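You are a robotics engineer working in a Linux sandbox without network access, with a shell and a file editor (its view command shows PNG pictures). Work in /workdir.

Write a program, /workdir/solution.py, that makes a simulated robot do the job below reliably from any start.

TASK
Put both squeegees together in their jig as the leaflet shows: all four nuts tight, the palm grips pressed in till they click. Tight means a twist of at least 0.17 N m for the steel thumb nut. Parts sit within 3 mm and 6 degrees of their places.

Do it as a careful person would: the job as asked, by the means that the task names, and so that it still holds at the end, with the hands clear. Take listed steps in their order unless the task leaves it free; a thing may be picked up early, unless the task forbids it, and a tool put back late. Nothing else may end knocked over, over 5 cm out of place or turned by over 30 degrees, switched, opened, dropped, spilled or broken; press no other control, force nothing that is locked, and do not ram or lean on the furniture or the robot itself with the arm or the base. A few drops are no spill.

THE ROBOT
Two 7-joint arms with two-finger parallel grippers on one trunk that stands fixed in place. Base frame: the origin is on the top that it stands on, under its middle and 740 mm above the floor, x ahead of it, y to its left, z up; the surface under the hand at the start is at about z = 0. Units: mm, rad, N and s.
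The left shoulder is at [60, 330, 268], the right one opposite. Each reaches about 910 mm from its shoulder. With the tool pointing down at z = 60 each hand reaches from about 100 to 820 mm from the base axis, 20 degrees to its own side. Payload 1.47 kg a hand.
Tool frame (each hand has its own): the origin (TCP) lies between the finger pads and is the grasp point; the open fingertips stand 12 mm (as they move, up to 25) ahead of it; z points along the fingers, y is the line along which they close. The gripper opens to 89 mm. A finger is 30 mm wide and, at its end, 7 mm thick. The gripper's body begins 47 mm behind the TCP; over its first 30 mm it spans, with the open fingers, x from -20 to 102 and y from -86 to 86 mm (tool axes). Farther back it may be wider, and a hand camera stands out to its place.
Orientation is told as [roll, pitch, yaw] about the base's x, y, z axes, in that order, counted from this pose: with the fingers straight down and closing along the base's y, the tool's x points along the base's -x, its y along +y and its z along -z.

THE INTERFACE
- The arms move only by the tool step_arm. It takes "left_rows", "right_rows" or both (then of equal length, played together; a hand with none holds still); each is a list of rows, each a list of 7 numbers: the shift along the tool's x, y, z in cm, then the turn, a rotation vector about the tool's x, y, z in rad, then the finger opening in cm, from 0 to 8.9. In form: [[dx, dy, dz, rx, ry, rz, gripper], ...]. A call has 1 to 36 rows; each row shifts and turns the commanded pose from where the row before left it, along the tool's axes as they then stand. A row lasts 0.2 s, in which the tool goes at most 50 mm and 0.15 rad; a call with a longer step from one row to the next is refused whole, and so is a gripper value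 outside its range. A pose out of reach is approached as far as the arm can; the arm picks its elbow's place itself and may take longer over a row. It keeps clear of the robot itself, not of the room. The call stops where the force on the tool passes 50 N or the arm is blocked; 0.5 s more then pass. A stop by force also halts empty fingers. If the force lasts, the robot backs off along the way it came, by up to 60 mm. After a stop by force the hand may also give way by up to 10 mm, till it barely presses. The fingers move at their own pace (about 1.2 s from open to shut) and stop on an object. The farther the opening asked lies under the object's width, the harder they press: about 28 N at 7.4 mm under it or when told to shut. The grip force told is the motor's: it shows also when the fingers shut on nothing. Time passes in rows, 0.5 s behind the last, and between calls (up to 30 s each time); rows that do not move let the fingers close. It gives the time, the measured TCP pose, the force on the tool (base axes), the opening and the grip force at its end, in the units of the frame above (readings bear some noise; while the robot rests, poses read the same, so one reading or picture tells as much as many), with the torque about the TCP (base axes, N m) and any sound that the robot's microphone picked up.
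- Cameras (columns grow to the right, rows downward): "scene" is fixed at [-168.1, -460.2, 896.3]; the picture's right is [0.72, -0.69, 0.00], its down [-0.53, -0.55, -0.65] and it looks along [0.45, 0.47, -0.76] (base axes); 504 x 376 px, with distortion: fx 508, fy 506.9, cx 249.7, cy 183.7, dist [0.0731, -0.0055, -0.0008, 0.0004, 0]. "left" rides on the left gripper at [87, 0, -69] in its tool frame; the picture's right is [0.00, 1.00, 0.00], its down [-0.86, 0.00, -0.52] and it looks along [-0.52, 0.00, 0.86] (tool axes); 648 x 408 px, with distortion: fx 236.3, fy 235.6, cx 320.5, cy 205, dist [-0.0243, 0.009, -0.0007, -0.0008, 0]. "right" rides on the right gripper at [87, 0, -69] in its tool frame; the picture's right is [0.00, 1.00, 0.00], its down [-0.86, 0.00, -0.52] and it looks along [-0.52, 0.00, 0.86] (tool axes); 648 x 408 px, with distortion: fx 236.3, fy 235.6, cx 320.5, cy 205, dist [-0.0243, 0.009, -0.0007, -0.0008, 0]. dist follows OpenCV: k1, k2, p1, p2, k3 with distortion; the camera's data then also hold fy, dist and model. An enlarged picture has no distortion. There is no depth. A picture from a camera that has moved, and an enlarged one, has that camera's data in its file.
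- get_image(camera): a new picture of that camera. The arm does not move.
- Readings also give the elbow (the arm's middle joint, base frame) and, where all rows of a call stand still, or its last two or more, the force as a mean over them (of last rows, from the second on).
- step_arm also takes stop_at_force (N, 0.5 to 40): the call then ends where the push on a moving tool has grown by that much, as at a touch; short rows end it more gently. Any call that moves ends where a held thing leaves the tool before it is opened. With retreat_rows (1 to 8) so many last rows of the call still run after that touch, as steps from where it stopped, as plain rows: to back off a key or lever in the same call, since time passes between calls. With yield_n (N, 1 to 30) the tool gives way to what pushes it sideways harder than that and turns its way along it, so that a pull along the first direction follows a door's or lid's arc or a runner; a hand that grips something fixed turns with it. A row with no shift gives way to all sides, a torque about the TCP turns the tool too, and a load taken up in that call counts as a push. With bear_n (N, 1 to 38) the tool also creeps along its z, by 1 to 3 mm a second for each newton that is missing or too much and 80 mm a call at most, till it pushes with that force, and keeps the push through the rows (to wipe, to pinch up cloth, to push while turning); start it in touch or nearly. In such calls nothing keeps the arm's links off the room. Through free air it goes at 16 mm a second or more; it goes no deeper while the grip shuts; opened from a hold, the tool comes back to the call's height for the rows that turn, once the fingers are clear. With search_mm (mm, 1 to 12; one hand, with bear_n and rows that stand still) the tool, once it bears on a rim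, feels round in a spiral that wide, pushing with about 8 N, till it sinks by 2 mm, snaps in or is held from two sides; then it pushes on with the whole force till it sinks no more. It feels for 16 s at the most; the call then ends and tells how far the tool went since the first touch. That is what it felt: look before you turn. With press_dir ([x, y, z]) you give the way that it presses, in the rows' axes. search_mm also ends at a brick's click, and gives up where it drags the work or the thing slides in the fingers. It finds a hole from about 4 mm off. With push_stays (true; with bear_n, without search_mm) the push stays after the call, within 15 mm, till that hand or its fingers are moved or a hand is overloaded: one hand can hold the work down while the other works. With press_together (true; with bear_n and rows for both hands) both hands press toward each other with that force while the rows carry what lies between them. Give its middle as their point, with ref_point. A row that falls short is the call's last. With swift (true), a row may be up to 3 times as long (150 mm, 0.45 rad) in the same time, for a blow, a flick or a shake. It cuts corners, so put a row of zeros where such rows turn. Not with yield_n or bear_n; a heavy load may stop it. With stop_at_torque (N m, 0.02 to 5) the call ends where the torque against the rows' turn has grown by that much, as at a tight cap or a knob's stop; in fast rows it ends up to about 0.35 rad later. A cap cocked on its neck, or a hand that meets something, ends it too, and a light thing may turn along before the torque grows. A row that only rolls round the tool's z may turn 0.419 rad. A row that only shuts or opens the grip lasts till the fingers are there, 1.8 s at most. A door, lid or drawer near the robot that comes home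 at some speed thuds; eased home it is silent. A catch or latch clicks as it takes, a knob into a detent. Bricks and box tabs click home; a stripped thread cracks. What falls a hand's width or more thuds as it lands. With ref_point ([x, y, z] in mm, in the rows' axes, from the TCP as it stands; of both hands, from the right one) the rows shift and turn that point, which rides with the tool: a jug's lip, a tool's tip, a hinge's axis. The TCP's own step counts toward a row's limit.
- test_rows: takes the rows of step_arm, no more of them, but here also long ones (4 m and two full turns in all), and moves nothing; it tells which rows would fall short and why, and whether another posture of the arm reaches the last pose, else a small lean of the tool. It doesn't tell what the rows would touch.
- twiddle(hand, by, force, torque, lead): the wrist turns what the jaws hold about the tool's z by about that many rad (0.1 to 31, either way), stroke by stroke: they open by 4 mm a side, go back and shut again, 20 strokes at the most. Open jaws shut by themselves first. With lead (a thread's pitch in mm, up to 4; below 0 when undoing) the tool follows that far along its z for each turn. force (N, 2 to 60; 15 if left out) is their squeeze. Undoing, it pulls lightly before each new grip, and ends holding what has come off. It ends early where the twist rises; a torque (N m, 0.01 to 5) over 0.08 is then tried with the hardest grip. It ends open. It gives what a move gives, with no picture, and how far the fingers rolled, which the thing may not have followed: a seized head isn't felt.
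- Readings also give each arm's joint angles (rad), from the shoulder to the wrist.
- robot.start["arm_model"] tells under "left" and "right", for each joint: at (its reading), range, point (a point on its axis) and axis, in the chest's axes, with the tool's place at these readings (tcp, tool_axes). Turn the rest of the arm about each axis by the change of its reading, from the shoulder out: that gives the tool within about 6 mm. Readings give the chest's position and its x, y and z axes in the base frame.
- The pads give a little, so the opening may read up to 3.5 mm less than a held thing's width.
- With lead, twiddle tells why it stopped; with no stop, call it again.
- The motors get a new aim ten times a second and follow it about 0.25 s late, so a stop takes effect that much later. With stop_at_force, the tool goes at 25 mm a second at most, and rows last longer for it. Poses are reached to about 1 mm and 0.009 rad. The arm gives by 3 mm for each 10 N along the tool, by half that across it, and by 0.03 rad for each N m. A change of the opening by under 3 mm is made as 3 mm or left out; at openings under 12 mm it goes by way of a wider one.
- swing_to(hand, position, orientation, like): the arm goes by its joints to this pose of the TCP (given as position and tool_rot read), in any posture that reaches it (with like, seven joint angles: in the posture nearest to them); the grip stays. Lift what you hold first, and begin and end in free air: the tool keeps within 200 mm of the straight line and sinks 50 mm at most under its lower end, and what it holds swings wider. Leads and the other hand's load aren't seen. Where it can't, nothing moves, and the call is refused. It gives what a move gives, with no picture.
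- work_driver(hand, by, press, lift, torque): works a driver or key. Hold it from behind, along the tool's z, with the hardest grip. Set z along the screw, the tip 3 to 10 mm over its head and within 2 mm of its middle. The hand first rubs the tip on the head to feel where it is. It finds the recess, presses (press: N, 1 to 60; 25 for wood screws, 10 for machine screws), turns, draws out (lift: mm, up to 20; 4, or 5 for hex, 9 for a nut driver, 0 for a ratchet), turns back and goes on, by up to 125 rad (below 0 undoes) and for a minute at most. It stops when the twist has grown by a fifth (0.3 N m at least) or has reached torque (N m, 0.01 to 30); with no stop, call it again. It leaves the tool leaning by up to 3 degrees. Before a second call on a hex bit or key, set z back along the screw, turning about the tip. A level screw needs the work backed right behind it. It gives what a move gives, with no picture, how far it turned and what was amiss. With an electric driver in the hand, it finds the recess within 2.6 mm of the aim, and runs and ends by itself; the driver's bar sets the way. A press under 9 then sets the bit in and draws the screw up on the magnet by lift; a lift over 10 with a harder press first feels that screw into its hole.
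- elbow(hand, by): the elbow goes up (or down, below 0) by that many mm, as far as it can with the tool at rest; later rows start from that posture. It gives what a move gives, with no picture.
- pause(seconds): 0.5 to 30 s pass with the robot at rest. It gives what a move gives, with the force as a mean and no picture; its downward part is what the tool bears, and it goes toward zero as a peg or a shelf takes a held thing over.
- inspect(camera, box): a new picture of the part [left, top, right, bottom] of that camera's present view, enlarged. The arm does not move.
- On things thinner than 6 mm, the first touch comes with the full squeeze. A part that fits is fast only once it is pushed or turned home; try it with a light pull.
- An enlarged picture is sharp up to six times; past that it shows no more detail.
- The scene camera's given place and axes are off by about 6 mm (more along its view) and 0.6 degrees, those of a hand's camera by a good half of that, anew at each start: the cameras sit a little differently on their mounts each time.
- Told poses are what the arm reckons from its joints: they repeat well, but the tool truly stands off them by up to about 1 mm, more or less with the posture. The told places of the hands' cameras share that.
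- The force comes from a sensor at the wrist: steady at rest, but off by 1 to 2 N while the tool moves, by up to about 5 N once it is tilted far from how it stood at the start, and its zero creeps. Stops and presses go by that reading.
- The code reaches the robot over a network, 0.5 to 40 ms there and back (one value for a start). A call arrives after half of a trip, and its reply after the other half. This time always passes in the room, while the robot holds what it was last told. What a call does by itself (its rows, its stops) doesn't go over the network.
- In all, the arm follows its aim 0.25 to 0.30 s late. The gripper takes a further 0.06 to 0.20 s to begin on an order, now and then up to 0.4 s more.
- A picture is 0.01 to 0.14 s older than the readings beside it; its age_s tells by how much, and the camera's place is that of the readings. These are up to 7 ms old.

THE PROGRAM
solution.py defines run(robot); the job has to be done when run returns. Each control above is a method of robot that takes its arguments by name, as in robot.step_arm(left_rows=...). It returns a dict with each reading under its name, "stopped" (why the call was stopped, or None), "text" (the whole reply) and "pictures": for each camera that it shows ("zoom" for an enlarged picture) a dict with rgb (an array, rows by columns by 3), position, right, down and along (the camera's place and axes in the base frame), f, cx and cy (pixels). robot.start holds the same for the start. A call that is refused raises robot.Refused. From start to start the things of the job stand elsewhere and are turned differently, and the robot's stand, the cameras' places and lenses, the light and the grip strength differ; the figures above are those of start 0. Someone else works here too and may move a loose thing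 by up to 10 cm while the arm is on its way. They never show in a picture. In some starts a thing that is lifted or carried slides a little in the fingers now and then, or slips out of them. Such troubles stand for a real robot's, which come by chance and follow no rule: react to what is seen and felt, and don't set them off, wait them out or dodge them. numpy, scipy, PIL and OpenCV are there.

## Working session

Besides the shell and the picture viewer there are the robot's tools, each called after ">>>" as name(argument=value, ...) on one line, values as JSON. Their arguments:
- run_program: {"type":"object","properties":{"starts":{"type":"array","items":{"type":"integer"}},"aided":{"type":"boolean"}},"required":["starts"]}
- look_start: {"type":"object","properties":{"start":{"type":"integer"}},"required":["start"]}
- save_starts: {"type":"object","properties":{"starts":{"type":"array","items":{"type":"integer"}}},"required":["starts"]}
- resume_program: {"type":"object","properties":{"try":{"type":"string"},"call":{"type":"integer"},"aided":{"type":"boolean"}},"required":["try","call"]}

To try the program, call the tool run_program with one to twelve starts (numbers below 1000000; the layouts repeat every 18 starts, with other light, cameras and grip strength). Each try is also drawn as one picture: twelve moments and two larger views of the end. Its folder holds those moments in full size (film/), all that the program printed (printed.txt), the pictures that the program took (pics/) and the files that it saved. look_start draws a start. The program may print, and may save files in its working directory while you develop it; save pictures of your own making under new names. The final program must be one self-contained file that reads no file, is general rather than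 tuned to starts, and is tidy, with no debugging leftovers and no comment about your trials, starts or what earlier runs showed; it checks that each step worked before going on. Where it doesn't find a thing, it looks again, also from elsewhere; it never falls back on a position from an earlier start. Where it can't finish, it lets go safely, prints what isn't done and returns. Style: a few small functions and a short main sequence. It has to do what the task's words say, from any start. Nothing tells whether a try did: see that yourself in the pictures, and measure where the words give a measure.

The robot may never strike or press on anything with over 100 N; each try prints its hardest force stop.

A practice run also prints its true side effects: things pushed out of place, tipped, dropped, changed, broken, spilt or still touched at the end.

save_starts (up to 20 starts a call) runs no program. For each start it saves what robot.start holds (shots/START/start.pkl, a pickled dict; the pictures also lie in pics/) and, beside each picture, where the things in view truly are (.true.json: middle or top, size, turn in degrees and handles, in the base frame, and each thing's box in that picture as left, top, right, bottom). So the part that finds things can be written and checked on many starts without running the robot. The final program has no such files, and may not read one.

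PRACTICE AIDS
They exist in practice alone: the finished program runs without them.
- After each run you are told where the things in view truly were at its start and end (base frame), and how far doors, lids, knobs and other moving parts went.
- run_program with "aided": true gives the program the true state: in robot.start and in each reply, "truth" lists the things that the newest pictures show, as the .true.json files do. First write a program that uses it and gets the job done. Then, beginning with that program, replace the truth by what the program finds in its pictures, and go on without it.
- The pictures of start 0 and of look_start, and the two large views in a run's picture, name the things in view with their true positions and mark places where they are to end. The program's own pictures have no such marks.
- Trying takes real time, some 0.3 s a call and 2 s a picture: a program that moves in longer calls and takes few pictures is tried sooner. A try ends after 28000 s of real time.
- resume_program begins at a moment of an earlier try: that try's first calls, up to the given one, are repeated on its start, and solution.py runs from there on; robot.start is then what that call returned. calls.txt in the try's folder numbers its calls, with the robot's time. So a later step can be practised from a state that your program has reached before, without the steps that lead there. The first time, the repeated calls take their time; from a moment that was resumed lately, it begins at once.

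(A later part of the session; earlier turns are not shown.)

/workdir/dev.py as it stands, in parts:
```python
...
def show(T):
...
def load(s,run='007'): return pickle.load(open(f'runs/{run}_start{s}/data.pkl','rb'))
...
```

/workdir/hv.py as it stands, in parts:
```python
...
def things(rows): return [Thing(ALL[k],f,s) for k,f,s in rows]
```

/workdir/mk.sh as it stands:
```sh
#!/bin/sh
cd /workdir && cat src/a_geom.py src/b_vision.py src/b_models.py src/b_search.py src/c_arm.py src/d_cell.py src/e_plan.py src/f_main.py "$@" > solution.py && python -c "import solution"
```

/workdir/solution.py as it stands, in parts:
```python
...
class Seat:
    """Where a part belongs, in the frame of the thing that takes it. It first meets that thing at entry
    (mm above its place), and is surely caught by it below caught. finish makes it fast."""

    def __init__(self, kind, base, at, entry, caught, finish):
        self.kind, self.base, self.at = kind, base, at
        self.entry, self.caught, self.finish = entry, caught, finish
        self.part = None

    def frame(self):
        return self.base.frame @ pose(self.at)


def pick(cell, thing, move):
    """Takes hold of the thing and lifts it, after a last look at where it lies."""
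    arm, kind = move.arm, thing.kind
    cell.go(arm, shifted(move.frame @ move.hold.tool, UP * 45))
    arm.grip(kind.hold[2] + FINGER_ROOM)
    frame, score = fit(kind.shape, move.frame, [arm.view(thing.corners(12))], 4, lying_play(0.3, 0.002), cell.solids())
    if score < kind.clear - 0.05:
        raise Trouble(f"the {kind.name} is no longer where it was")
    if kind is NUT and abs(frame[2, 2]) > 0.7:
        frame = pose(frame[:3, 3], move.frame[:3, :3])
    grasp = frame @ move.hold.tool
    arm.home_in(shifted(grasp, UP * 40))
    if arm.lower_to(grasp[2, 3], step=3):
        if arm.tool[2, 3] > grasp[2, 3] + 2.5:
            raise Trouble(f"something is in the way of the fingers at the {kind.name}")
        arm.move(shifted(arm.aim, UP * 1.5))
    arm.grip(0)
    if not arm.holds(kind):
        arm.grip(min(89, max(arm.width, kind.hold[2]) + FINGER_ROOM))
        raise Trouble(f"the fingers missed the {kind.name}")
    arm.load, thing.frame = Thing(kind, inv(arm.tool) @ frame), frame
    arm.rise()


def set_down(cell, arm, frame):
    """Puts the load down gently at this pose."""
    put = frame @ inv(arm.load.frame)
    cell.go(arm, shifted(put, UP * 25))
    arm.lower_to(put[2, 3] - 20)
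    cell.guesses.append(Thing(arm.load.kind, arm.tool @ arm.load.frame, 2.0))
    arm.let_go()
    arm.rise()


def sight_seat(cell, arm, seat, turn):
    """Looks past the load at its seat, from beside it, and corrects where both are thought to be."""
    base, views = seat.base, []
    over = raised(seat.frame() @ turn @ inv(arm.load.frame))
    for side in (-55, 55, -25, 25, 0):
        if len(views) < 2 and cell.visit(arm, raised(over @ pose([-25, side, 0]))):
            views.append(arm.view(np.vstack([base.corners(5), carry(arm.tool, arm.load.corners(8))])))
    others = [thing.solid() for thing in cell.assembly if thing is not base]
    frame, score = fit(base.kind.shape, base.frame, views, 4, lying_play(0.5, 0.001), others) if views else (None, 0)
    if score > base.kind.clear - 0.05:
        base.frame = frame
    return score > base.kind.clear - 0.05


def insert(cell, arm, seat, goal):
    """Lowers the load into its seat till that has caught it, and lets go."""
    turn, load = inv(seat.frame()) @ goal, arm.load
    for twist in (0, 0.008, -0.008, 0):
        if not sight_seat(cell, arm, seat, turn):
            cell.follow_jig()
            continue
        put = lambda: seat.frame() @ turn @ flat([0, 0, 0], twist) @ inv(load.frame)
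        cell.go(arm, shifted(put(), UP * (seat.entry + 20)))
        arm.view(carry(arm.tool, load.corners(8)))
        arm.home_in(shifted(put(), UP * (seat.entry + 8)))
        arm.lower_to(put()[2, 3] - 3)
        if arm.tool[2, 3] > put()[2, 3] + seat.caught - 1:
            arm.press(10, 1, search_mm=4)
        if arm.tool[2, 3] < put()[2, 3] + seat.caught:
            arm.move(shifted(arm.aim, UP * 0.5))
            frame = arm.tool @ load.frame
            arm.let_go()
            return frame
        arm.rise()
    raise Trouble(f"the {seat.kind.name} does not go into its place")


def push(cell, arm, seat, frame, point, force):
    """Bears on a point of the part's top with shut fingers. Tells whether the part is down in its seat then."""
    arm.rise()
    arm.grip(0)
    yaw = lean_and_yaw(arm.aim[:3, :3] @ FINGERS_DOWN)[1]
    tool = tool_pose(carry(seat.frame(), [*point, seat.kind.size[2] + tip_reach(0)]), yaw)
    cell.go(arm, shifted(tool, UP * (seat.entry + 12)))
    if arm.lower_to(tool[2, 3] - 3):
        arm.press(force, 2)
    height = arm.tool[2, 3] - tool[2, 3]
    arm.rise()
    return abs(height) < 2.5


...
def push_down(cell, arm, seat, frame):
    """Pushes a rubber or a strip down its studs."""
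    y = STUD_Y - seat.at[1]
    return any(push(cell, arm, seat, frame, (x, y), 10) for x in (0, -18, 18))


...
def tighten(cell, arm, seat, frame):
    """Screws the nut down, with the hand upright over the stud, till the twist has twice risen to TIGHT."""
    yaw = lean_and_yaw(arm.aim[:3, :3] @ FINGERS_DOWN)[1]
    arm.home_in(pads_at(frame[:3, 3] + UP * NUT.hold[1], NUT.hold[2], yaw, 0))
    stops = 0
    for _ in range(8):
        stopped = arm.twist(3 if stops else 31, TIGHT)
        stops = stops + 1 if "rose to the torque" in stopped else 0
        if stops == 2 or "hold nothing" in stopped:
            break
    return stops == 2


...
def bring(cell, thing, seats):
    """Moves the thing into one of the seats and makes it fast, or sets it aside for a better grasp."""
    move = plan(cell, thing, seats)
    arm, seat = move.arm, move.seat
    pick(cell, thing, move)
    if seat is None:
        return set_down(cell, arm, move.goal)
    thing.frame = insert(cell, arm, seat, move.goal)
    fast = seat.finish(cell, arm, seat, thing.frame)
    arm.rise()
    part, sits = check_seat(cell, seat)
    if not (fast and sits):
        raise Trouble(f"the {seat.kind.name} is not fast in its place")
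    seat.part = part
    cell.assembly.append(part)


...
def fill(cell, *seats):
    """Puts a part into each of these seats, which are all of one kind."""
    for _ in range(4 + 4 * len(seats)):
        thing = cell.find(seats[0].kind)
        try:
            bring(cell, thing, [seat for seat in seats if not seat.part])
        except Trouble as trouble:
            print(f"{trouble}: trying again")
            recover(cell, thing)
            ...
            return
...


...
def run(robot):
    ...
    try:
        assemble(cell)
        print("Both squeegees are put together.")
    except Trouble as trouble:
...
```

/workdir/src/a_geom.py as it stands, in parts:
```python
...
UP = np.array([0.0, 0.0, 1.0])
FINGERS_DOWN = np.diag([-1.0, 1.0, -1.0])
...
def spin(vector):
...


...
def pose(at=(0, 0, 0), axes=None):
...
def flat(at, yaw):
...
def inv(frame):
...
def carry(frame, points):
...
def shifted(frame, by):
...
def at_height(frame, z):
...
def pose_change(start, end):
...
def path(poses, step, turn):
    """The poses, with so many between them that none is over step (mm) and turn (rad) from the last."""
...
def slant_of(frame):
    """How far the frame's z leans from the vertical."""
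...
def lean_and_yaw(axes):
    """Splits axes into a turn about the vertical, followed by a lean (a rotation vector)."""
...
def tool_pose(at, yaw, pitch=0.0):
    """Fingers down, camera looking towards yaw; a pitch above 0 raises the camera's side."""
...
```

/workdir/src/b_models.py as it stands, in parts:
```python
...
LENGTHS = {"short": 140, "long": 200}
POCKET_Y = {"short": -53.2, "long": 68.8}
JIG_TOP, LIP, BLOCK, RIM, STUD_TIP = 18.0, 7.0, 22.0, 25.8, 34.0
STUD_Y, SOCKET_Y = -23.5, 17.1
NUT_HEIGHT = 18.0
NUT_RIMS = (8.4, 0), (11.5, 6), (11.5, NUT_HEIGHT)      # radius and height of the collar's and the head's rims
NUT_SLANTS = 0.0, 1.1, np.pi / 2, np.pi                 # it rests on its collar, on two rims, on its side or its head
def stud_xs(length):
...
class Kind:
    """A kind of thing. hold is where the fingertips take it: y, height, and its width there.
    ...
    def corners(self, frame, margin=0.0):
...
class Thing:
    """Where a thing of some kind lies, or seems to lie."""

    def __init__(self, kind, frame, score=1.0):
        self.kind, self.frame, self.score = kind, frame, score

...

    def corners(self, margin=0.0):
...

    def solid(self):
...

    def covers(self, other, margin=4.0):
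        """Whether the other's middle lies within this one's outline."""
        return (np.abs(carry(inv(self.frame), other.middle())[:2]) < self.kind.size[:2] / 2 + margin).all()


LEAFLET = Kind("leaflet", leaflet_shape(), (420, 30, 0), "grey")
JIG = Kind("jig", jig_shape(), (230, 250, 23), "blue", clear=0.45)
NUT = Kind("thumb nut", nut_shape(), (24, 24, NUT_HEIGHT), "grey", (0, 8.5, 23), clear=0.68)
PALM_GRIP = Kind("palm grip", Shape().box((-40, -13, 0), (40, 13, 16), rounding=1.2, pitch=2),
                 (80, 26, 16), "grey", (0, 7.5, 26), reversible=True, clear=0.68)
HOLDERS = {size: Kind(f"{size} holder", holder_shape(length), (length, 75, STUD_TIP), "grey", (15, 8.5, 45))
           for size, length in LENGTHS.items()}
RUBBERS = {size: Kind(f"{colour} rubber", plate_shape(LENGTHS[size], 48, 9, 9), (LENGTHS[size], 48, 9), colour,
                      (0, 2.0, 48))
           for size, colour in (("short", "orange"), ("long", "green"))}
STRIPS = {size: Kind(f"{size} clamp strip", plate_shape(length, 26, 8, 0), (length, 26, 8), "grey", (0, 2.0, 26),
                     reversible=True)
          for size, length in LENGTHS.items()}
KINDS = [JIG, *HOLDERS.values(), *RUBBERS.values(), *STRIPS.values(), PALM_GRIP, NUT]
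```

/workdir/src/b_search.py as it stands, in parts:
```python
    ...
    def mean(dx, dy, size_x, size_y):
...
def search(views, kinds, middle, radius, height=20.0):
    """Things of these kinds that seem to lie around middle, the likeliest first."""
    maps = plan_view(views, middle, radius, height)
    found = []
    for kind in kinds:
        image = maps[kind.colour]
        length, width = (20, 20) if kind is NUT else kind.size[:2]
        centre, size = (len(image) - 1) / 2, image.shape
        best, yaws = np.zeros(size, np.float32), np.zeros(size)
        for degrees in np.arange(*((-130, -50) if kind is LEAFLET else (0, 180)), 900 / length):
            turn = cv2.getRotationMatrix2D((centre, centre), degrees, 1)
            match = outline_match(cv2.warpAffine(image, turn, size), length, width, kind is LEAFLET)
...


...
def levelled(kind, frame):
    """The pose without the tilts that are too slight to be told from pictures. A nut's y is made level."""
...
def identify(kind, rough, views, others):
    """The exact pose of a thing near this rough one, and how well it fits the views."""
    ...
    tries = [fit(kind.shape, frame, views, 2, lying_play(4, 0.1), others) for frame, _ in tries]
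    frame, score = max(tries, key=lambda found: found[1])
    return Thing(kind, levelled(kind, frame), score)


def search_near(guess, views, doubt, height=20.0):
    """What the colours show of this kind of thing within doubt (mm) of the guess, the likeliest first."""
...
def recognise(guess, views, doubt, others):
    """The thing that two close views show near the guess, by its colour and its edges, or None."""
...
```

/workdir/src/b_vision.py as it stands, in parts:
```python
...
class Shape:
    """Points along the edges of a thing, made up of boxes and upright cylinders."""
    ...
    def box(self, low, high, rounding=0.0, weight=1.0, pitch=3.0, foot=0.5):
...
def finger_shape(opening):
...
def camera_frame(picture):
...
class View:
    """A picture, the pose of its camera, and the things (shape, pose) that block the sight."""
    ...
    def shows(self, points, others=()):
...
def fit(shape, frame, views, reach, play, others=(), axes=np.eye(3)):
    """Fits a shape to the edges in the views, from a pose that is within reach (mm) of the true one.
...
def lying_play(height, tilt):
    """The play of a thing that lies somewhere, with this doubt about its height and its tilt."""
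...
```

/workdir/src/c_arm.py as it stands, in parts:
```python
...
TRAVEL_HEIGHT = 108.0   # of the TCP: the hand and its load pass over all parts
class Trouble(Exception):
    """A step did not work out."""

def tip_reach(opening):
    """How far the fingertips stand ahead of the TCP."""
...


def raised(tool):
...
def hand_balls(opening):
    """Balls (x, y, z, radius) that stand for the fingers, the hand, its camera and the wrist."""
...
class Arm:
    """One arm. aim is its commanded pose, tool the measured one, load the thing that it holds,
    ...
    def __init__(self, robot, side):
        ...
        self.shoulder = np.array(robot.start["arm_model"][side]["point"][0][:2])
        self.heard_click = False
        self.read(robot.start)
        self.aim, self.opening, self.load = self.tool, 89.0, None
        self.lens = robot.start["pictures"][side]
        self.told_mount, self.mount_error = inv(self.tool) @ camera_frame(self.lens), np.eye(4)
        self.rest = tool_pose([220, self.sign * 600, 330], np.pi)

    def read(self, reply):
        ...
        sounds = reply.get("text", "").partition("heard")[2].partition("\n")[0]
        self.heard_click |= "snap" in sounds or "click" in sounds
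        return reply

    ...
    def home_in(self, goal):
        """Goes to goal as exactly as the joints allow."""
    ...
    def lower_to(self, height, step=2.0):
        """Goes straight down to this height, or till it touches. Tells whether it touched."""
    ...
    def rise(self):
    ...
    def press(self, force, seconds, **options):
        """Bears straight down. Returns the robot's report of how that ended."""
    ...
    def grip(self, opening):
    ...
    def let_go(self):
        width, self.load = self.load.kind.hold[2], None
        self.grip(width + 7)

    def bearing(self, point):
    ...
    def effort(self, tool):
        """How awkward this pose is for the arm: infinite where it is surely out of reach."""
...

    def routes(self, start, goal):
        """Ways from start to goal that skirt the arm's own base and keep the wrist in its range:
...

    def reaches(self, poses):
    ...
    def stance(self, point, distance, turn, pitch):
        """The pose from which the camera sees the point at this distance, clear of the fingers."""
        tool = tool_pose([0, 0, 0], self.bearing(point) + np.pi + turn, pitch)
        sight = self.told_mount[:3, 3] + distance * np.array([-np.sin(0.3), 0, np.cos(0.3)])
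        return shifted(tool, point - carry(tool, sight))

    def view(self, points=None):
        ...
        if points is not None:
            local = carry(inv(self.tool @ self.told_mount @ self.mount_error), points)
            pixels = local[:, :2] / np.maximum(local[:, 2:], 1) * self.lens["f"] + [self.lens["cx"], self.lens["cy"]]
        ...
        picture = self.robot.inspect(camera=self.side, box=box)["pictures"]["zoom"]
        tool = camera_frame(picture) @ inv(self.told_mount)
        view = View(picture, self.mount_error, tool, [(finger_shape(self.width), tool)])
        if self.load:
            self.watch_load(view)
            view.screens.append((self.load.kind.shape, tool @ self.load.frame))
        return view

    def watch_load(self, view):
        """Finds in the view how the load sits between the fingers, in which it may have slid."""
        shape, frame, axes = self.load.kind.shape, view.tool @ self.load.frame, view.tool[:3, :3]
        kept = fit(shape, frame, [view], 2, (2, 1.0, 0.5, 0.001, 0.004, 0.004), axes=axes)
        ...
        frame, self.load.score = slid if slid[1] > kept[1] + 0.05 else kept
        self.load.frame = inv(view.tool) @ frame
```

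```bash
cd /workdir && python - <<'E'
def sub(f,a,b,n=1):
    s=open(f).read(); assert s.count(a)>=1,(f,a); open(f,'w').write(s.replace(a,b,n))
f='src/b_models.py'
sub(f,'''    def covers(self, other, margin=4.0):
        """Whether the other's middle lies within this one's outline."""
        return (np.abs(carry(inv(self.frame), other.middle())[:2]) < self.kind.size[:2] / 2 + margin).all()
''','''    def covers(self, other):
        """Whether the other's middle lies within this one's outline."""
        off = (other.middle() - self.middle()) @ self.frame[:3, :3]
        return (np.abs(off) < self.kind.size / 2 + [4, 4, 25]).all()
''')
sub(f,'''    """Where a thing of some kind lies, or seems to lie."""

    def __init__(self, kind, frame, score=1.0):''','''    """Where a thing of some kind lies, or seems to lie. score tells how well the pictures bear that out."""

    def __init__(self, kind, frame, score=1.0):''')
sub(f,'''LEAFLET = Kind(''','''LEFT_THERE = 2.0     # the score of a thing that a hand has left at its place

LEAFLET = Kind(''')
f='src/b_search.py'
sub(f,'''    frame, score = max(tries, key=lambda found: found[1])
    return Thing(kind, levelled(kind, frame), score)
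''','''    frame, score = max(tries, key=lambda found: found[1])
    points = carry(frame, kind.shape.edges[:, :3])
    open_share = np.mean([view.shows(points, others).mean() for view in views])
    return Thing(kind, levelled(kind, frame), score * min(1, open_share / 0.35))
''')
sub(f,'''    found = []
    for height in (20, 12, 30, 42, 54):
        for rough in search_near(guess, views, doubt, height)[:1]:
            if rough.score > 0.62 or guess.kind is JIG:
                found.append(identify(guess.kind, rough.frame, views, others))
        if any(thing.score > guess.kind.clear + 0.12 for thing in found):
            break
    return max((thing for thing in found if thing.score > guess.kind.clear), key=lambda t: t.score, default=None)''',
'''    kind, found = guess.kind, []
    roughs = (rough for height in (20, 12, 30, 42, 54) for rough in search_near(guess, views, doubt, height)[:1]
              if rough.score > 0.62 or kind is JIG)
    for rough in itertools.chain(roughs, [guess] * (guess.score == LEFT_THERE)):
        found.append(identify(kind, rough.frame, views, others))
        if found[-1].score > kind.clear + 0.1:
            break
    return max((thing for thing in found if thing.score > kind.clear), key=lambda thing: thing.score, default=None)''')

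f='src/c_arm.py'
sub(f,'''        self.heard_click = False
''','''        self.clicks = 0
''')
sub(f,'''        self.told_mount, self.mount_error = inv(self.tool) @ camera_frame(self.lens), np.eye(4)
''','''        self.mount = inv(self.tool) @ camera_frame(self.lens)
''')
sub(f,'''        self.heard_click |= "snap" in sounds or "click" in sounds
''','''        self.clicks += "snap" in sounds or "click" in sounds
''')
sub(f,'self.told_mount[:3, 3] + distance','self.mount[:3, 3] + distance')
sub(f,'inv(self.tool @ self.told_mount @ self.mount_error)','inv(self.tool @ self.mount)')
sub(f,'''        tool = camera_frame(picture) @ inv(self.told_mount)
        view = View(picture, self.mount_error, tool, [(finger_shape(self.width), tool)])
        if self.load:
            self.watch_load(view)
            view.screens.append((self.load.kind.shape, tool @ self.load.frame))
''','''        view = View(picture, self.tool @ self.mount, [(finger_shape(self.width), self.tool)])
        if self.load:
            self.watch_load(view)
            view.screens.append((self.load.kind.shape, self.tool @ self.load.frame))
''')
sub(f,'view.tool @ self.load.frame, view.tool[:3, :3]','self.tool @ self.load.frame, self.tool[:3, :3]')
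sub(f,'self.load.frame = inv(view.tool) @ frame','self.load.frame = inv(self.tool) @ frame')
E
cat > src/d_cell.py <<'E'


# ---------------------------------------------------------------- the two arms and what they know of the table

def gap(balls, tool, things):
    """The least distance between the balls of a hand at this pose and the things."""
    middles = carry(tool, balls[:, :3])
    return min([(thing.kind.shape.distance(carry(inv(thing.frame), middles)) - balls[:, 3]).min()
                for thing in things], default=np.inf)


class Cell:
    def __init__(self, robot):
        self.arms = [Arm(robot, "left"), Arm(robot, "right")]
        self.busy = None       # the arm that is not at rest
        self.guesses = []      # where loose things seem to lie
        self.leaflet = []
        self.assembly = []     # the jig, then the parts that are in their places
        self.clearings = []    # places from which large parts were taken
        self.bad_grasps = []   # poses of the tool that did not work out
        self.surveys = 0

    def solids(self):
        return [thing.solid() for thing in self.assembly]

    def use(self, arm):
        """Sends the other arm out of the way."""
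        if self.busy and self.busy is not arm:
            self.go(self.busy, self.busy.rest)
        self.busy = arm

    def way(self, arm, goal, then=()):
        """A clear way to goal, from which the poses in 'then' are in reach as well, or None."""
        self.use(arm)
        least = min(0, gap(arm.balls(), arm.aim, self.leaflet) - 1)
        for way in arm.routes(raised(arm.aim), raised(goal)):
            poses = [*way, goal, *then]
            if all(gap(arm.balls(), tool, self.leaflet) > least for tool in path(poses, 30, 0.2)) and arm.reaches(poses):
                return [*way, goal]
        return None

    def visit(self, arm, goal, then=()):
        """Goes to goal if there is a way. Tells whether there was."""
        way = arm.effort(goal) < np.inf and self.way(arm, goal, then)
        if way:
            arm.move(*way)
        return bool(way)

    def go(self, arm, goal):
        """Goes to goal, if need be by way of an easy pose."""
        if not (self.visit(arm, goal) or self.visit(arm, arm.easy_pose(goal)) and self.visit(arm, goal)):
            raise Trouble(f"the {arm.side} arm finds no clear way")

    def get_ready(self):
        """Looks over the table, and measures how the hands' cameras sit on their mounts."""
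        for arm in self.arms:
            arm.move(at_height(arm.aim, 340))
        for arm in self.arms:
            self.go(arm, arm.rest)
        waiting = self.arms
        while waiting:
            if self.surveys > 4:
                raise Trouble("the jig, the leaflet or the rubbers are not to be seen")
            self.survey()
            waiting = [arm for arm in waiting if not (self.leaflet and self.calibrate(arm))]
        self.survey()

    def survey(self):
        """Looks over the table, each time from other places, for where things seem to lie around the jig."""
        x, y = ((250, 0), (250, 0), (330, 70), (290, -70))[self.surveys % 4]
        self.surveys += 1
        views = [arm.view() for arm, side, pitch in itertools.product(self.arms, (570, 130), (0, 0.55))
                 if self.visit(arm, tool_pose([x, arm.sign * (side + y), 330], np.pi, pitch))]
        found = search(views, KINDS, np.array([300, 0]), 900)
        for jig in (self.assembly + [thing for thing in found if thing.kind is JIG])[:1]:
            middle = jig.middle()
            self.guesses = [thing for thing in found
                            if 20 < thing.middle()[0] < 680 and abs(thing.middle()[1] - middle[1]) < 560]
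            self.leaflet = [thing for thing in search(views, [LEAFLET], middle + [250, 0, 0], 450, 0)
                            if thing.middle()[0] > middle[0] + 120 and abs(thing.middle()[1] - middle[1]) < 150
                            ][:1] or self.leaflet
        for thing in self.assembly:
            self.explain(thing)

    def explain(self, thing):
        """Forgets the guesses that were this thing, or a part of it."""
        self.guesses = [guess for guess in self.guesses if guess.kind.colour != thing.kind.colour
                        or not (thing.covers(guess) or guess.covers(thing))]

    def likeliest(self, kind):
        return sorted((guess for guess in self.guesses if guess.kind is kind), key=lambda guess: -guess.score)

    def calibrate(self, arm):
        """Looks at a rubber from all round. Tells whether that gave the place of the arm's camera."""
        rubbers = [guess for kind in RUBBERS.values() for guess in self.likeliest(kind)[:1]]
        for guess in sorted(rubbers, key=lambda thing: arm.effort(arm.stance(thing.middle(), 200, 0, 0))):
            stances = [arm.stance(guess.middle(), *how) for how in (
                (200, -2.3, 0), (230, -1.5, 0.45), (200, -0.4, -0.3), (260, 0.4, 0), (220, 1.5, 0.45), (220, 2.3, -0.3))]
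            views = [arm.view(guess.corners(25)) for tool in stances if self.visit(arm, tool)]
            for rough in search_near(guess, views, 25)[:1] if len(views) > 3 else []:
                error, _, score = calibrate(Shape().box(*rough.kind.shape.boxes[0]), rough.frame, views)
                if score > 0.33:
                    arm.mount = arm.mount @ error
                    return True
        return False

    def look(self, thing, doubt):
        """Two views, from either side, of a thing and of doubt (mm) around it."""
        distance = max(190, 1.15 * np.hypot(*thing.kind.size[:2]), 2.5 * doubt)
        stances = [(arm, arm.stance(thing.middle(), distance, turn, pitch), -4 * pitch + 0.5 * (arm is not self.busy))
                   for arm in self.arms for turn in (0, -0.8, 0.8, -1.6, 1.6) for pitch in (0, -0.3, -0.55)]
        for arm, tool, _ in sorted(stances, key=lambda stance: stance[0].effort(stance[1]) + stance[2]):
            sides = [raised(tool @ pose([0, y, 0])) for y in (-50, 50)]
            if self.visit(arm, sides[0], sides[1:]):
                first = arm.view(thing.corners(doubt + 5))
                arm.move(sides[1])
                return [first, arm.view(thing.corners(doubt + 5))]
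        return []

    def examine(self, guess, others):
        views = self.look(guess, 22)
        return recognise(guess, views, 22, others) if views else None

    def locate(self, guess, others):
        """The thing that was guessed at, where it seemed to lie or some way from there, or None."""
        thing = self.examine(guess, others)
        if thing is None and guess.score > 0.7:
            near = [rough for rough in search_near(guess, self.look(guess, 130), 130)
                    if not any(part.covers(rough) for part in self.assembly[1:] if part.kind.colour == rough.kind.colour)]
            thing = next(filter(None, (self.examine(rough, others) for rough in near[:2])), None)
        return thing

    def find(self, kind):
        """A loose thing of this kind, seen from close by."""
        for attempt in range(4):
            if attempt:
                self.survey()
            for guess in self.likeliest(kind)[:4]:
                if guess.score > 0.6 - 0.1 * attempt:
                    self.guesses.remove(guess)
                    thing = self.locate(guess, self.solids())
                    if thing:
                        self.explain(thing)
                        return thing
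        raise Lost(f"no {kind.name} is to be seen")

    def follow_jig(self):
        """Looks for the jig again and, if it was moved, moves what is known of its parts along."""
        jig = self.assembly[0]
        found = self.locate(Thing(JIG, jig.frame, LEFT_THERE), ())
        if found and np.abs(found.corners() - jig.corners()).max() > 4:
            change = found.frame @ inv(jig.frame)
            for thing in self.assembly:
                thing.frame = change @ thing.frame
E
python - <<'E'
def sub(f,a,b,n=1):
    s=open(f).read(); assert s.count(a)>=1,(f,a); open(f,'w').write(s.replace(a,b,n))
f='/workdir/src/c_arm.py'
sub(f,'''def tip_reach(opening):''','''class Lost(Trouble):
    """A thing was not found, however the robot looked."""


def tip_reach(opening):''')
sub(f,'''    def routes(self, start, goal):''','''    def easy_pose(self, goal):
        """A pose on the way to goal at which all joints are far from their limits."""
        bearing = self.bearing(goal[:3, 3])
        at = self.shoulder + 340 * np.array([np.cos(bearing), np.sin(bearing)])
        return tool_pose([*at, TRAVEL_HEIGHT], bearing + np.pi)

    def routes(self, start, goal):''')
E
cat > src/e_plan.py <<'E'


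# ---------------------------------------------------------------- choosing the arm and the grasp

Hold = namedtuple("Hold", "cost tool slant")      # the tool in the thing's frame; the thing's slant when set aside
Place = namedtuple("Place", "cost frame tool seat")
Move = namedtuple("Move", "arm hold pick puts")
FINGER_ROOM = 14.0


def pads_at(point, width, yaw, pitch, along=None):
    """The tool's pose with the pads over the point, and their lowest corner at its height.
    along is the place across the pads that meets the thing."""
    tool, tip = tool_pose([0, 0, 0], yaw, pitch), tip_reach(width)
    along = np.clip(-25 * pitch, -9, 9) if along is None else along
    offset = carry(tool, [along, 0, tip - 4])
    offset[2] = carry(tool, [-15 * np.sign(pitch), 0, tip])[2]
    return shifted(tool, point - offset)


def nut_at_rest(slant):
    """The pose of a nut that touches the ground at this slant, with the middle of its head over the origin."""
    lowest = min(z * np.cos(slant) - radius * np.sin(slant) for radius, z in NUT_RIMS)
    return pose([-12 * np.sin(slant), 0, -lowest], spin([0, slant, 0]))


def nut_hold(slant, turn, yaw, pitch):
    """The best place on the pads for a nut that is taken at this slant, and set down with so much less of it."""
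    width, found = NUT.hold[2], []
    tip = tip_reach(width)
    for along in range(-12, 13, 3):
        tool = inv(nut_at_rest(slant)) @ pads_at([0, 0, 2.5], width, yaw, pitch, along)
        head = carry(inv(tool), np.linspace([0, 0, 6], [0, 0, NUT_HEIGHT], 13))
        on_pads = np.clip(np.minimum(15 - np.abs(head[:, 0]), tip - head[:, 2]) / 3, 0, 1).mean()
        drop = max(0, -carry(nut_at_rest(slant - turn) @ tool, [[-15, 0, tip], [15, 0, tip]])[:, 2].min())
        found.append(Hold(12 * (1 - on_pads) + drop, tool, slant - turn))
    return min(found, key=lambda hold: hold.cost)


def holds(thing):
    """The ways to take hold of a thing. A nut that doesn't stand on its collar is to be turned towards that."""
    y, height, width = thing.kind.hold
    slant = slant_of(thing.frame)
    if thing.kind is not NUT:
        return [Hold(abs(x) / 20 + 10 * abs(pitch), pads_at([x, y, height], width, yaw, pitch), 0)
                for x in (0, -22, 22) for yaw in (0, np.pi) for pitch in (0, -0.35, 0.35)]
    if slant < 0.6:
        return [Hold(-10 * pitch, pads_at([0, 0, height + 6 * pitch], width, 0, pitch), 0) for pitch in (0, -0.3, -0.5)]
    found = []
    for low, yaw, turn in itertools.product((0, -0.17, -0.35, -0.52), (0, np.pi), (min(slant - 0.36, 1.2), 0)):
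        hold = nut_hold(slant, turn, yaw, low if yaw else low + turn)
        found.append(hold._replace(cost=hold.cost + 5 * low ** 2 + 5 * (low + turn) ** 2 + 30 * (turn == 0)))
    return found


def equals(kind, frame):
    """The poses that differ from this one only by a turn that the thing doesn't show."""
    count = 12 if kind is NUT and abs(frame[2, 2]) > 0.85 else 2 if kind.reversible else 1
    return [frame @ flat([0, 0, 0], 2 * np.pi * k / count) for k in range(count)]


def shelves(cell, kind, slant):
    """The places at which a small thing can be set aside at this slant, for a change of grasp."""
    if kind not in (NUT, PALM_GRIP):
        return []
    free = [at for at in cell.clearings
            if all(np.linalg.norm(guess.middle() - at) > 55 for guess in cell.guesses if guess.score > 0.7)]
    rest = nut_at_rest(slant) if kind is NUT else np.eye(4)
    return [(flat(at, k * np.pi / 6) @ rest, 0, None) for at in free for k in range(12)]


def ranked(cell, arm, kind, hold, places):
    """The places (a pose, a height above it, and a seat) at which the hand has room with this hold, the best first."""
    balls, found = hand_balls(kind.hold[2] + FINGER_ROOM), []
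    for frame, height, seat in places:
        tool = shifted(frame @ hold.tool, UP * height)
        cost = arm.effort(tool)
        over_table = carry(tool, balls[:, :3])[:, 2] - 1.1 * balls[:, 3]
        if cost < np.inf and over_table.min() > -1.5 and gap(balls, tool, cell.leaflet + cell.assembly) > 0.5:
            near = [guess for guess in cell.guesses if guess.score > 0.6
                    and np.linalg.norm(guess.middle() - tool[:3, 3]) < 250]
            cost += 0.5 * max(0, 10 - gap(balls, tool, near)) + 0.7 * max(0, 5 - gap(balls, tool, cell.assembly))
            cost += 8 * sum((np.abs(pose_change(bad, tool)) < np.repeat([8, 0.15], 3)).all() for bad in cell.bad_grasps)
            found.append(Place(cost, frame, tool, seat))
    return sorted(found, key=lambda place: place.cost)


def best_move(cell, thing, choices):
    """The easiest move of the thing that an arm can make, or None. choices gives for each hold
    the places to which it may go."""
    options, sources = [], [(frame, 0, None) for frame in equals(thing.kind, thing.frame)]
    for arm, (hold, places) in itertools.product(cell.arms, choices):
        picks = ranked(cell, arm, thing.kind, hold, sources)
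        puts = ranked(cell, arm, thing.kind, hold, places) if picks else []
        for pick in picks[:3] if puts else []:
            options.append((hold.cost + pick.cost + puts[0].cost + 0.3 * (arm is not cell.busy), Move(arm, hold, pick, puts)))
    for _, move in sorted(options, key=lambda option: option[0]):
        if cell.way(move.arm, move.pick.tool) and any(cell.way(move.arm, put.tool) for put in move.puts[:6]):
            return move
    return None


def plan(cell, thing, seats):
    """A move that takes the thing to one of the seats, or else to a place where it lies handier."""
    kind, ways = thing.kind, holds(thing)
    direct = ways if kind is not NUT else ways[:1] if slant_of(thing.frame) < 0.6 else []
    places = [(frame, seat.entry, seat) for seat in seats for frame in equals(kind, seat.frame())]
    move = (best_move(cell, thing, [(hold, places) for hold in direct])
            or best_move(cell, thing, [(hold, shelves(cell, kind, hold.slant)) for hold in ways]))
    if move is None:
        raise Trouble(f"no arm can take the {kind.name} to its place")
    return move
E
python - <<'E'
exec(open('/workdir/dev.py').read())
for s in NUT_SLANTS[1:]:
    print('slant',round(s,2))
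    for low, yaw, turn in itertools.product((0,-0.17, -0.35, -0.52), (0, np.pi), (min(s - 0.36, 1.2), 0)):
        p=low if yaw else low+turn; h=nut_hold(s,turn,yaw,p); tip=tip_reach(23)
        c=carry(inv(h.tool),[0,0,12]); drop=-carry(nut_at_rest(s-turn)@h.tool,[[-15,0,tip],[15,0,tip]])[:,2].min()
        put=nut_at_rest(s-turn)@h.tool; l,y=lean_and_yaw(put[:3,:3]@FINGERS_DOWN)
        if turn: print(f"  yaw {yaw:.1f} pick {p:.2f} put {np.linalg.norm(l):.2f} cost {h.cost:.1f} total {h.cost+5*low**2+5*(low+turn)**2:.1f} centre x {c[0]:.1f} depth {tip-c[2]:.1f} drop {drop:.1f}")
E
```

```text
slant 1.1
  yaw 0.0 pick 0.74 put 0.00 cost 0.2 total 2.9 centre x -8.3 depth 8.1 drop -6.1
  yaw 3.1 pick 0.00 put 0.74 cost 0.0 total 2.7 centre x -6.0 depth 10.5 drop -0.4
  yaw 0.0 pick 0.57 put 0.17 cost 0.0 total 1.8 centre x -9.0 depth 8.6 drop -1.6
  yaw 3.1 pick -0.17 put 0.57 cost 0.0 total 1.8 centre x -6.5 depth 6.9 drop -3.8
  yaw 0.0 pick 0.39 put 0.35 cost 0.1 total 1.5 centre x -4.7 depth 7.1 drop -0.8
  yaw 3.1 pick -0.35 put 0.39 cost 0.2 total 1.5 centre x 4.8 depth 7.4 drop 0.2
  yaw 0.0 pick 0.22 put 0.52 cost 0.0 total 1.6 centre x 0.7 depth 7.2 drop -0.8
  yaw 3.1 pick -0.52 put 0.22 cost 0.2 total 1.8 centre x 7.0 depth 7.5 drop -2.1
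slant 1.57
  yaw 0.0 pick 1.20 put 0.00 cost 1.8 total 9.0 centre x -7.6 depth 5.7 drop -8.5
  yaw 3.1 pick 0.00 put 1.20 cost 0.0 total 7.2 centre x -6.0 depth 9.0 drop -2.6
  yaw 0.0 pick 1.03 put 0.17 cost 1.0 total 6.4 centre x -8.3 depth 6.2 drop -4.1
  yaw 3.1 pick -0.17 put 1.03 cost 0.0 total 5.4 centre x -3.3 depth 6.0 drop -1.2
  yaw 0.0 pick 0.85 put 0.35 cost 0.9 total 5.1 centre x -8.9 depth 6.7 drop 0.3
  yaw 3.1 pick -0.35 put 0.85 cost 0.6 total 4.8 centre x -0.0 depth 4.1 drop -0.3
  yaw 0.0 pick 0.68 put 0.52 cost 2.1 total 5.7 centre x -5.9 depth 4.2 drop -0.2
  yaw 3.1 pick -0.52 put 0.68 cost 2.1 total 5.8 centre x 3.2 depth 3.6 drop 0.0
slant 3.14
  yaw 0.0 pick 1.20 put 0.00 cost 4.8 total 12.0 centre x -12.3 depth 2.7 drop -10.2
  yaw 3.1 pick 0.00 put 1.20 cost 4.2 total 11.4 centre x -6.0 depth 3.5 drop -3.2
  yaw 0.0 pick 1.03 put 0.17 cost 5.0 total 10.5 centre x -12.2 depth 2.1 drop -6.2
  yaw 3.1 pick -0.17 put 1.03 cost 6.9 total 12.3 centre x -2.4 depth 0.6 drop -1.8
  yaw 0.0 pick 0.85 put 0.35 cost 5.4 total 9.7 centre x -13.0 depth 3.1 drop -0.4
  yaw 3.1 pick -0.35 put 0.85 cost 8.5 total 12.8 centre x 1.9 depth -1.1 drop -0.9
  yaw 0.0 pick 0.68 put 0.52 cost 7.4 total 11.1 centre x -11.1 depth 1.4 drop 1.3
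  yaw 3.1 pick -0.52 put 0.68 cost 8.8 total 12.5 centre x 5.9 depth -1.1 drop -0.6
```

```bash
cd /workdir && cat > src/f_main.py <<'E'


# ---------------------------------------------------------------- moving parts

TIGHT = 0.26    # N m, with a margin over what is asked


class Seat:
    """Where a part belongs, in the frame of the thing that takes it. It first meets that thing at entry
    (mm above its place), and is surely caught by it below caught. finish makes it fast."""

    def __init__(self, kind, base, at, entry, caught, finish=None):
        self.kind, self.base, self.at = kind, base, at
        self.entry, self.caught, self.finish = entry, caught, finish
        self.part = None

    def frame(self):
        return self.base.frame @ pose(self.at)

    def has(self, thing, height, slant):
        """Whether the thing lies in this seat, no higher than height above its place and no more aslant."""
        off = min((pose_change(self.frame(), frame) for frame in equals(self.kind, thing.frame)),
                  key=lambda change: abs(change[5]))
        askew = self.kind is not NUT and abs(off[5]) > 0.07
        return np.linalg.norm(off[:2]) < 2.7 and -3 < off[2] < height and slant_of(thing.frame) < slant and not askew


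def approach(cell, thing, move):
    """Brings the open fingers over the thing and takes a last look at where it lies. Returns the grasp."""
    arm, kind = move.arm, thing.kind
    cell.go(arm, shifted(move.pick.tool, UP * 45))
    arm.grip(kind.hold[2] + FINGER_ROOM)
    view = arm.view(thing.corners(12))
    frame, score = fit(kind.shape, move.pick.frame, [view], 4, lying_play(0.3, 0.002), cell.solids())
    if score < max(0.45, thing.score - 0.17):
        raise Trouble(f"the {kind.name} is no longer where it was")
    thing.frame = pose(frame[:3, 3], move.pick.frame[:3, :3]) if kind is NUT and abs(frame[2, 2]) > 0.85 else frame
    return thing.frame @ move.hold.tool


def pick(cell, arm, thing, grasp):
    """Takes hold of the thing and lifts it."""
    kind = thing.kind
    cell.bad_grasps.append(grasp)
    arm.home_in(shifted(grasp, UP * 40))
    if arm.lower_to(grasp[2, 3], step=3):
        if arm.tool[2, 3] > grasp[2, 3] + 3:
            raise Trouble(f"something is in the way of the fingers at the {kind.name}")
        arm.move(shifted(arm.aim, UP * 1.2))
    arm.grip(0)
    if not arm.holds(kind):
        arm.grip(min(89, max(arm.width, kind.hold[2]) + FINGER_ROOM))
        raise Trouble(f"the fingers missed the {kind.name}")
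    cell.bad_grasps.pop()
    arm.load = Thing(kind, inv(arm.tool) @ thing.frame)
    arm.rise()


def set_down(cell, arm, thing, frame):
    """Puts the load down gently at this pose."""
    put = frame @ inv(arm.load.frame)
    cell.go(arm, shifted(put, UP * 25))
    arm.lower_to(put[2, 3] - 20)
    thing.frame = arm.let_go()
    arm.rise()


def sight_seat(cell, arm, seat, turn):
    """Looks past the load at its seat, from beside it, and corrects where both are thought to be."""
    base, views = seat.base, []
    over = raised(seat.frame() @ turn @ inv(arm.load.frame))
    for side in (-55, 55, -25, 25, 0):
        if len(views) < 2 and cell.visit(arm, raised(over @ pose([-25, side, 0]))):
            views.append(arm.view(np.vstack([base.corners(5), carry(arm.tool, arm.load.corners(8))])))
    others = [thing.solid() for thing in cell.assembly if thing is not base]
    frame, score = fit(base.kind.shape, base.frame, views, 4, lying_play(0.5, 0.001), others) if views else (None, 0)
    if score < base.kind.clear:
        raise Trouble(f"the {base.kind.name} is not where it was")
    base.frame = frame


def insert(cell, arm, thing, seat, goal):
    """Lowers the load into its seat till that has caught it, and lets go."""
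    turn, load = inv(seat.frame()) @ goal, arm.load
    for twist in (0, 0.008, -0.008):
        put = lambda: seat.frame() @ turn @ flat([0, 0, 0], twist) @ inv(load.frame)
        sight_seat(cell, arm, seat, turn)
        cell.go(arm, shifted(put(), UP * (seat.entry + 20)))
        arm.view(carry(arm.tool, load.corners(8)))
        arm.home_in(shifted(put(), UP * (seat.entry + 8)))
        arm.lower_to(put()[2, 3] - 3)
        if arm.tool[2, 3] > put()[2, 3] + seat.caught - 1:
            arm.press(10, 1, search_mm=4)
        if arm.tool[2, 3] < put()[2, 3] + seat.caught:
            arm.move(shifted(arm.aim, UP * 0.5))
            thing.frame = arm.let_go()
            return
        arm.rise()
    raise Trouble(f"the {seat.kind.name} does not go into its place")


def push(cell, arm, seat, point, force):
    """Bears on a point of the part's top with shut fingers. Tells whether the part is down in its seat then."""
    arm.rise()
    arm.grip(0)
    tool = tool_pose(carry(seat.frame(), [*point, seat.kind.size[2] + tip_reach(0)]), arm.yaw())
    cell.go(arm, shifted(tool, UP * (seat.entry + 12)))
    if arm.lower_to(tool[2, 3] - 3):
        arm.press(force, 2)
    height = arm.tool[2, 3] - tool[2, 3]
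    arm.rise()
    return abs(height) < 2.5


def push_down(cell, arm, seat):
    """Pushes a rubber or a strip down its studs."""
    return any(push(cell, arm, seat, (x, STUD_Y - seat.at[1]), 10) for x in (0, -18, 18))


def press_till_click(cell, arm, seat):
    """Presses a palm grip in, till there has been a click for it as well as for those before it."""
    fitted = sum(part.kind is PALM_GRIP for part in cell.assembly)
    return any(push(cell, arm, seat, (x, 0), 38) and sum(arm.clicks for arm in cell.arms) > fitted for x in (0, -12, 12))


def tighten(cell, arm, seat):
    """Screws the nut down, with the hand upright over the stud, till the twist has twice risen to TIGHT."""
    arm.home_in(pads_at(seat.frame()[:3, 3] + UP * (seat.caught - 2 + NUT.hold[1]), NUT.hold[2], arm.yaw(), 0))
    stops = 0
    for _ in range(9):
        stopped = arm.twist(3 if stops else 31, TIGHT)
        stops = stops + 1 if "rose to the torque" in stopped else 0
        if stops == 2 or "hold nothing" in stopped:
            break
    return stops == 2


def seen_in(cell, seat):
    """The part, if the pictures show that it sits in its place, or else None."""
    kind, place = seat.kind, seat.frame()
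    others = [thing.solid() for thing in cell.assembly if thing is not seat.part]
    views = cell.look(Thing(kind, place), 12)
    frame, score = fit(kind.shape, place, views, 4, lying_play(3, 0.03), others) if views else (place, 0)
    part = Thing(kind, levelled(kind, frame), score)
    return part if score > 0.5 and seat.has(part, 2.7, 0.04) else None


def bring(cell, thing, seats):
    """Moves the thing into one of the seats and makes it fast, or sets it aside for a better grasp."""
    seat = next((seat for seat in seats if seat.has(thing, seat.caught + 0.5, 0.15)), None)
    move = plan(cell, thing, [seat] if seat else seats)
    arm, grasp = move.arm, approach(cell, thing, move)
    if seat is None:
        pick(cell, arm, thing, grasp)
        put = next((put for put in move.puts if cell.way(arm, put.tool)), None)
        if put is None:
            cell.bad_grasps.append(grasp)
            raise Trouble(f"the {arm.side} arm finds no way with the {thing.kind.name}")
        if put.seat is None:
            return set_down(cell, arm, thing, put.frame)
        seat = put.seat
        insert(cell, arm, thing, seat, put.frame)
    fast = seat.finish is None or seat.finish(cell, arm, seat)
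    arm.rise()
    seat.part = seen_in(cell, seat) if fast else None
    if seat.part is None:
        raise Trouble(f"the {seat.kind.name} is not fast in its place")
    cell.assembly.append(seat.part)


def free_hand(cell, thing):
    """After a mishap: puts the thing back if it is still held, or else notes where it left the hand."""
    arm = cell.busy
    if arm.load and arm.holds(thing.kind):
        try:
            arm.rise()
            set_down(cell, arm, thing, thing.frame)
        except Trouble as trouble:
            print(f"{trouble}: putting it down here")
    if arm.load and arm.holds(thing.kind):
        arm.lower_to(0, step=3)
    if arm.load:
        thing.frame = at_height(levelled(thing.kind, arm.let_go()), 10)
    arm.rise()


def fill(cell, *seats):
    """Puts a part into each of these seats, which are all of one kind."""
    kind = seats[0].kind
    for _ in range(5 + 4 * len(seats)):
        thing, count = cell.find(kind), len(cell.assembly)
        if kind.size[0] > 100 and kind.size[2] < 10 and not any(part.covers(thing) for part in cell.assembly):
            cell.clearings.append(thing.frame[:3, 3])
        try:
            bring(cell, thing, [seat for seat in seats if not seat.part])
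        except Trouble as trouble:
            print(f"{trouble}: trying again")
            free_hand(cell, thing)
            cell.follow_jig()
        if len(cell.assembly) == count:
            cell.guesses.append(Thing(kind, thing.frame, LEFT_THERE))
        if all(seat.part for seat in seats):
            return
    raise Trouble(f"the {kind.name} could not be fitted")


# ---------------------------------------------------------------- the job

def assemble(cell):
    cell.get_ready()
    jig = cell.find(JIG)
    cell.assembly.append(jig)
    pockets = {size: Seat(HOLDERS[size], jig, (0, POCKET_Y[size], JIG_TOP), 5, 3.5) for size in ("long", "short")}
    for pocket in pockets.values():
        fill(cell, pocket)
    holders = {size: pocket.part for size, pocket in pockets.items()}
    for size, holder in holders.items():
        fill(cell, Seat(RUBBERS[size], holder, (0, STUD_Y - 9, LIP), 27, 22, push_down))
    for size, holder in holders.items():
        fill(cell, Seat(STRIPS[size], holder, (0, STUD_Y, LIP + 9), 18, 13, push_down))
    fill(cell, *[Seat(NUT, holder, (x, STUD_Y, LIP + 17), 10, 8.7, tighten)
                 for size, holder in holders.items() for x in stud_xs(LENGTHS[size])])
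    for arm in cell.arms:
        arm.clicks = 0
    fill(cell, *[Seat(PALM_GRIP, holder, (0, SOCKET_Y, BLOCK), 4, 3.3, press_till_click) for holder in holders.values()])


def not_done(cell):
    """The parts that are not in their places yet."""
    wanted = [*HOLDERS.values(), *RUBBERS.values(), *STRIPS.values(), *[NUT] * 4, *[PALM_GRIP] * 2]
    for part in cell.assembly[1:]:
        wanted.remove(part.kind)
    return ", ".join(kind.name for kind in wanted)


def run(robot):
    cell = Cell(robot)
    try:
        assemble(cell)
        print("Both squeegees are put together.")
    except Trouble as trouble:
        print(f"Stopped, since {trouble}. Not fitted: {not_done(cell)}.")
    try:
        cell.use(None)
    except Trouble as trouble:
        print(f"Not back at rest, since {trouble}.")
E
python - <<'E'
def sub(f,a,b,n=1):
    s=open(f).read(); assert s.count(a)>=1,(f,a); open(f,'w').write(s.replace(a,b,n))
f='/workdir/src/c_arm.py'
sub(f,'''class Lost(Trouble):
    """A thing was not found, however the robot looked."""


''','')
sub(f,'''        width, self.load = self.load.kind.hold[2], None
        self.grip(width + 7)
''','''        """Opens the fingers. Returns the pose at which the load was left."""
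        load, self.load = self.load, None
        frame = self.tool @ load.frame
        self.grip(load.kind.hold[2] + 7)
        return frame

    def yaw(self):
        return lean_and_yaw(self.aim[:3, :3] @ FINGERS_DOWN)[1]
''')
sub('/workdir/src/d_cell.py','raise Lost(','raise Trouble(')
E
echo
```

```text
(no output)
```

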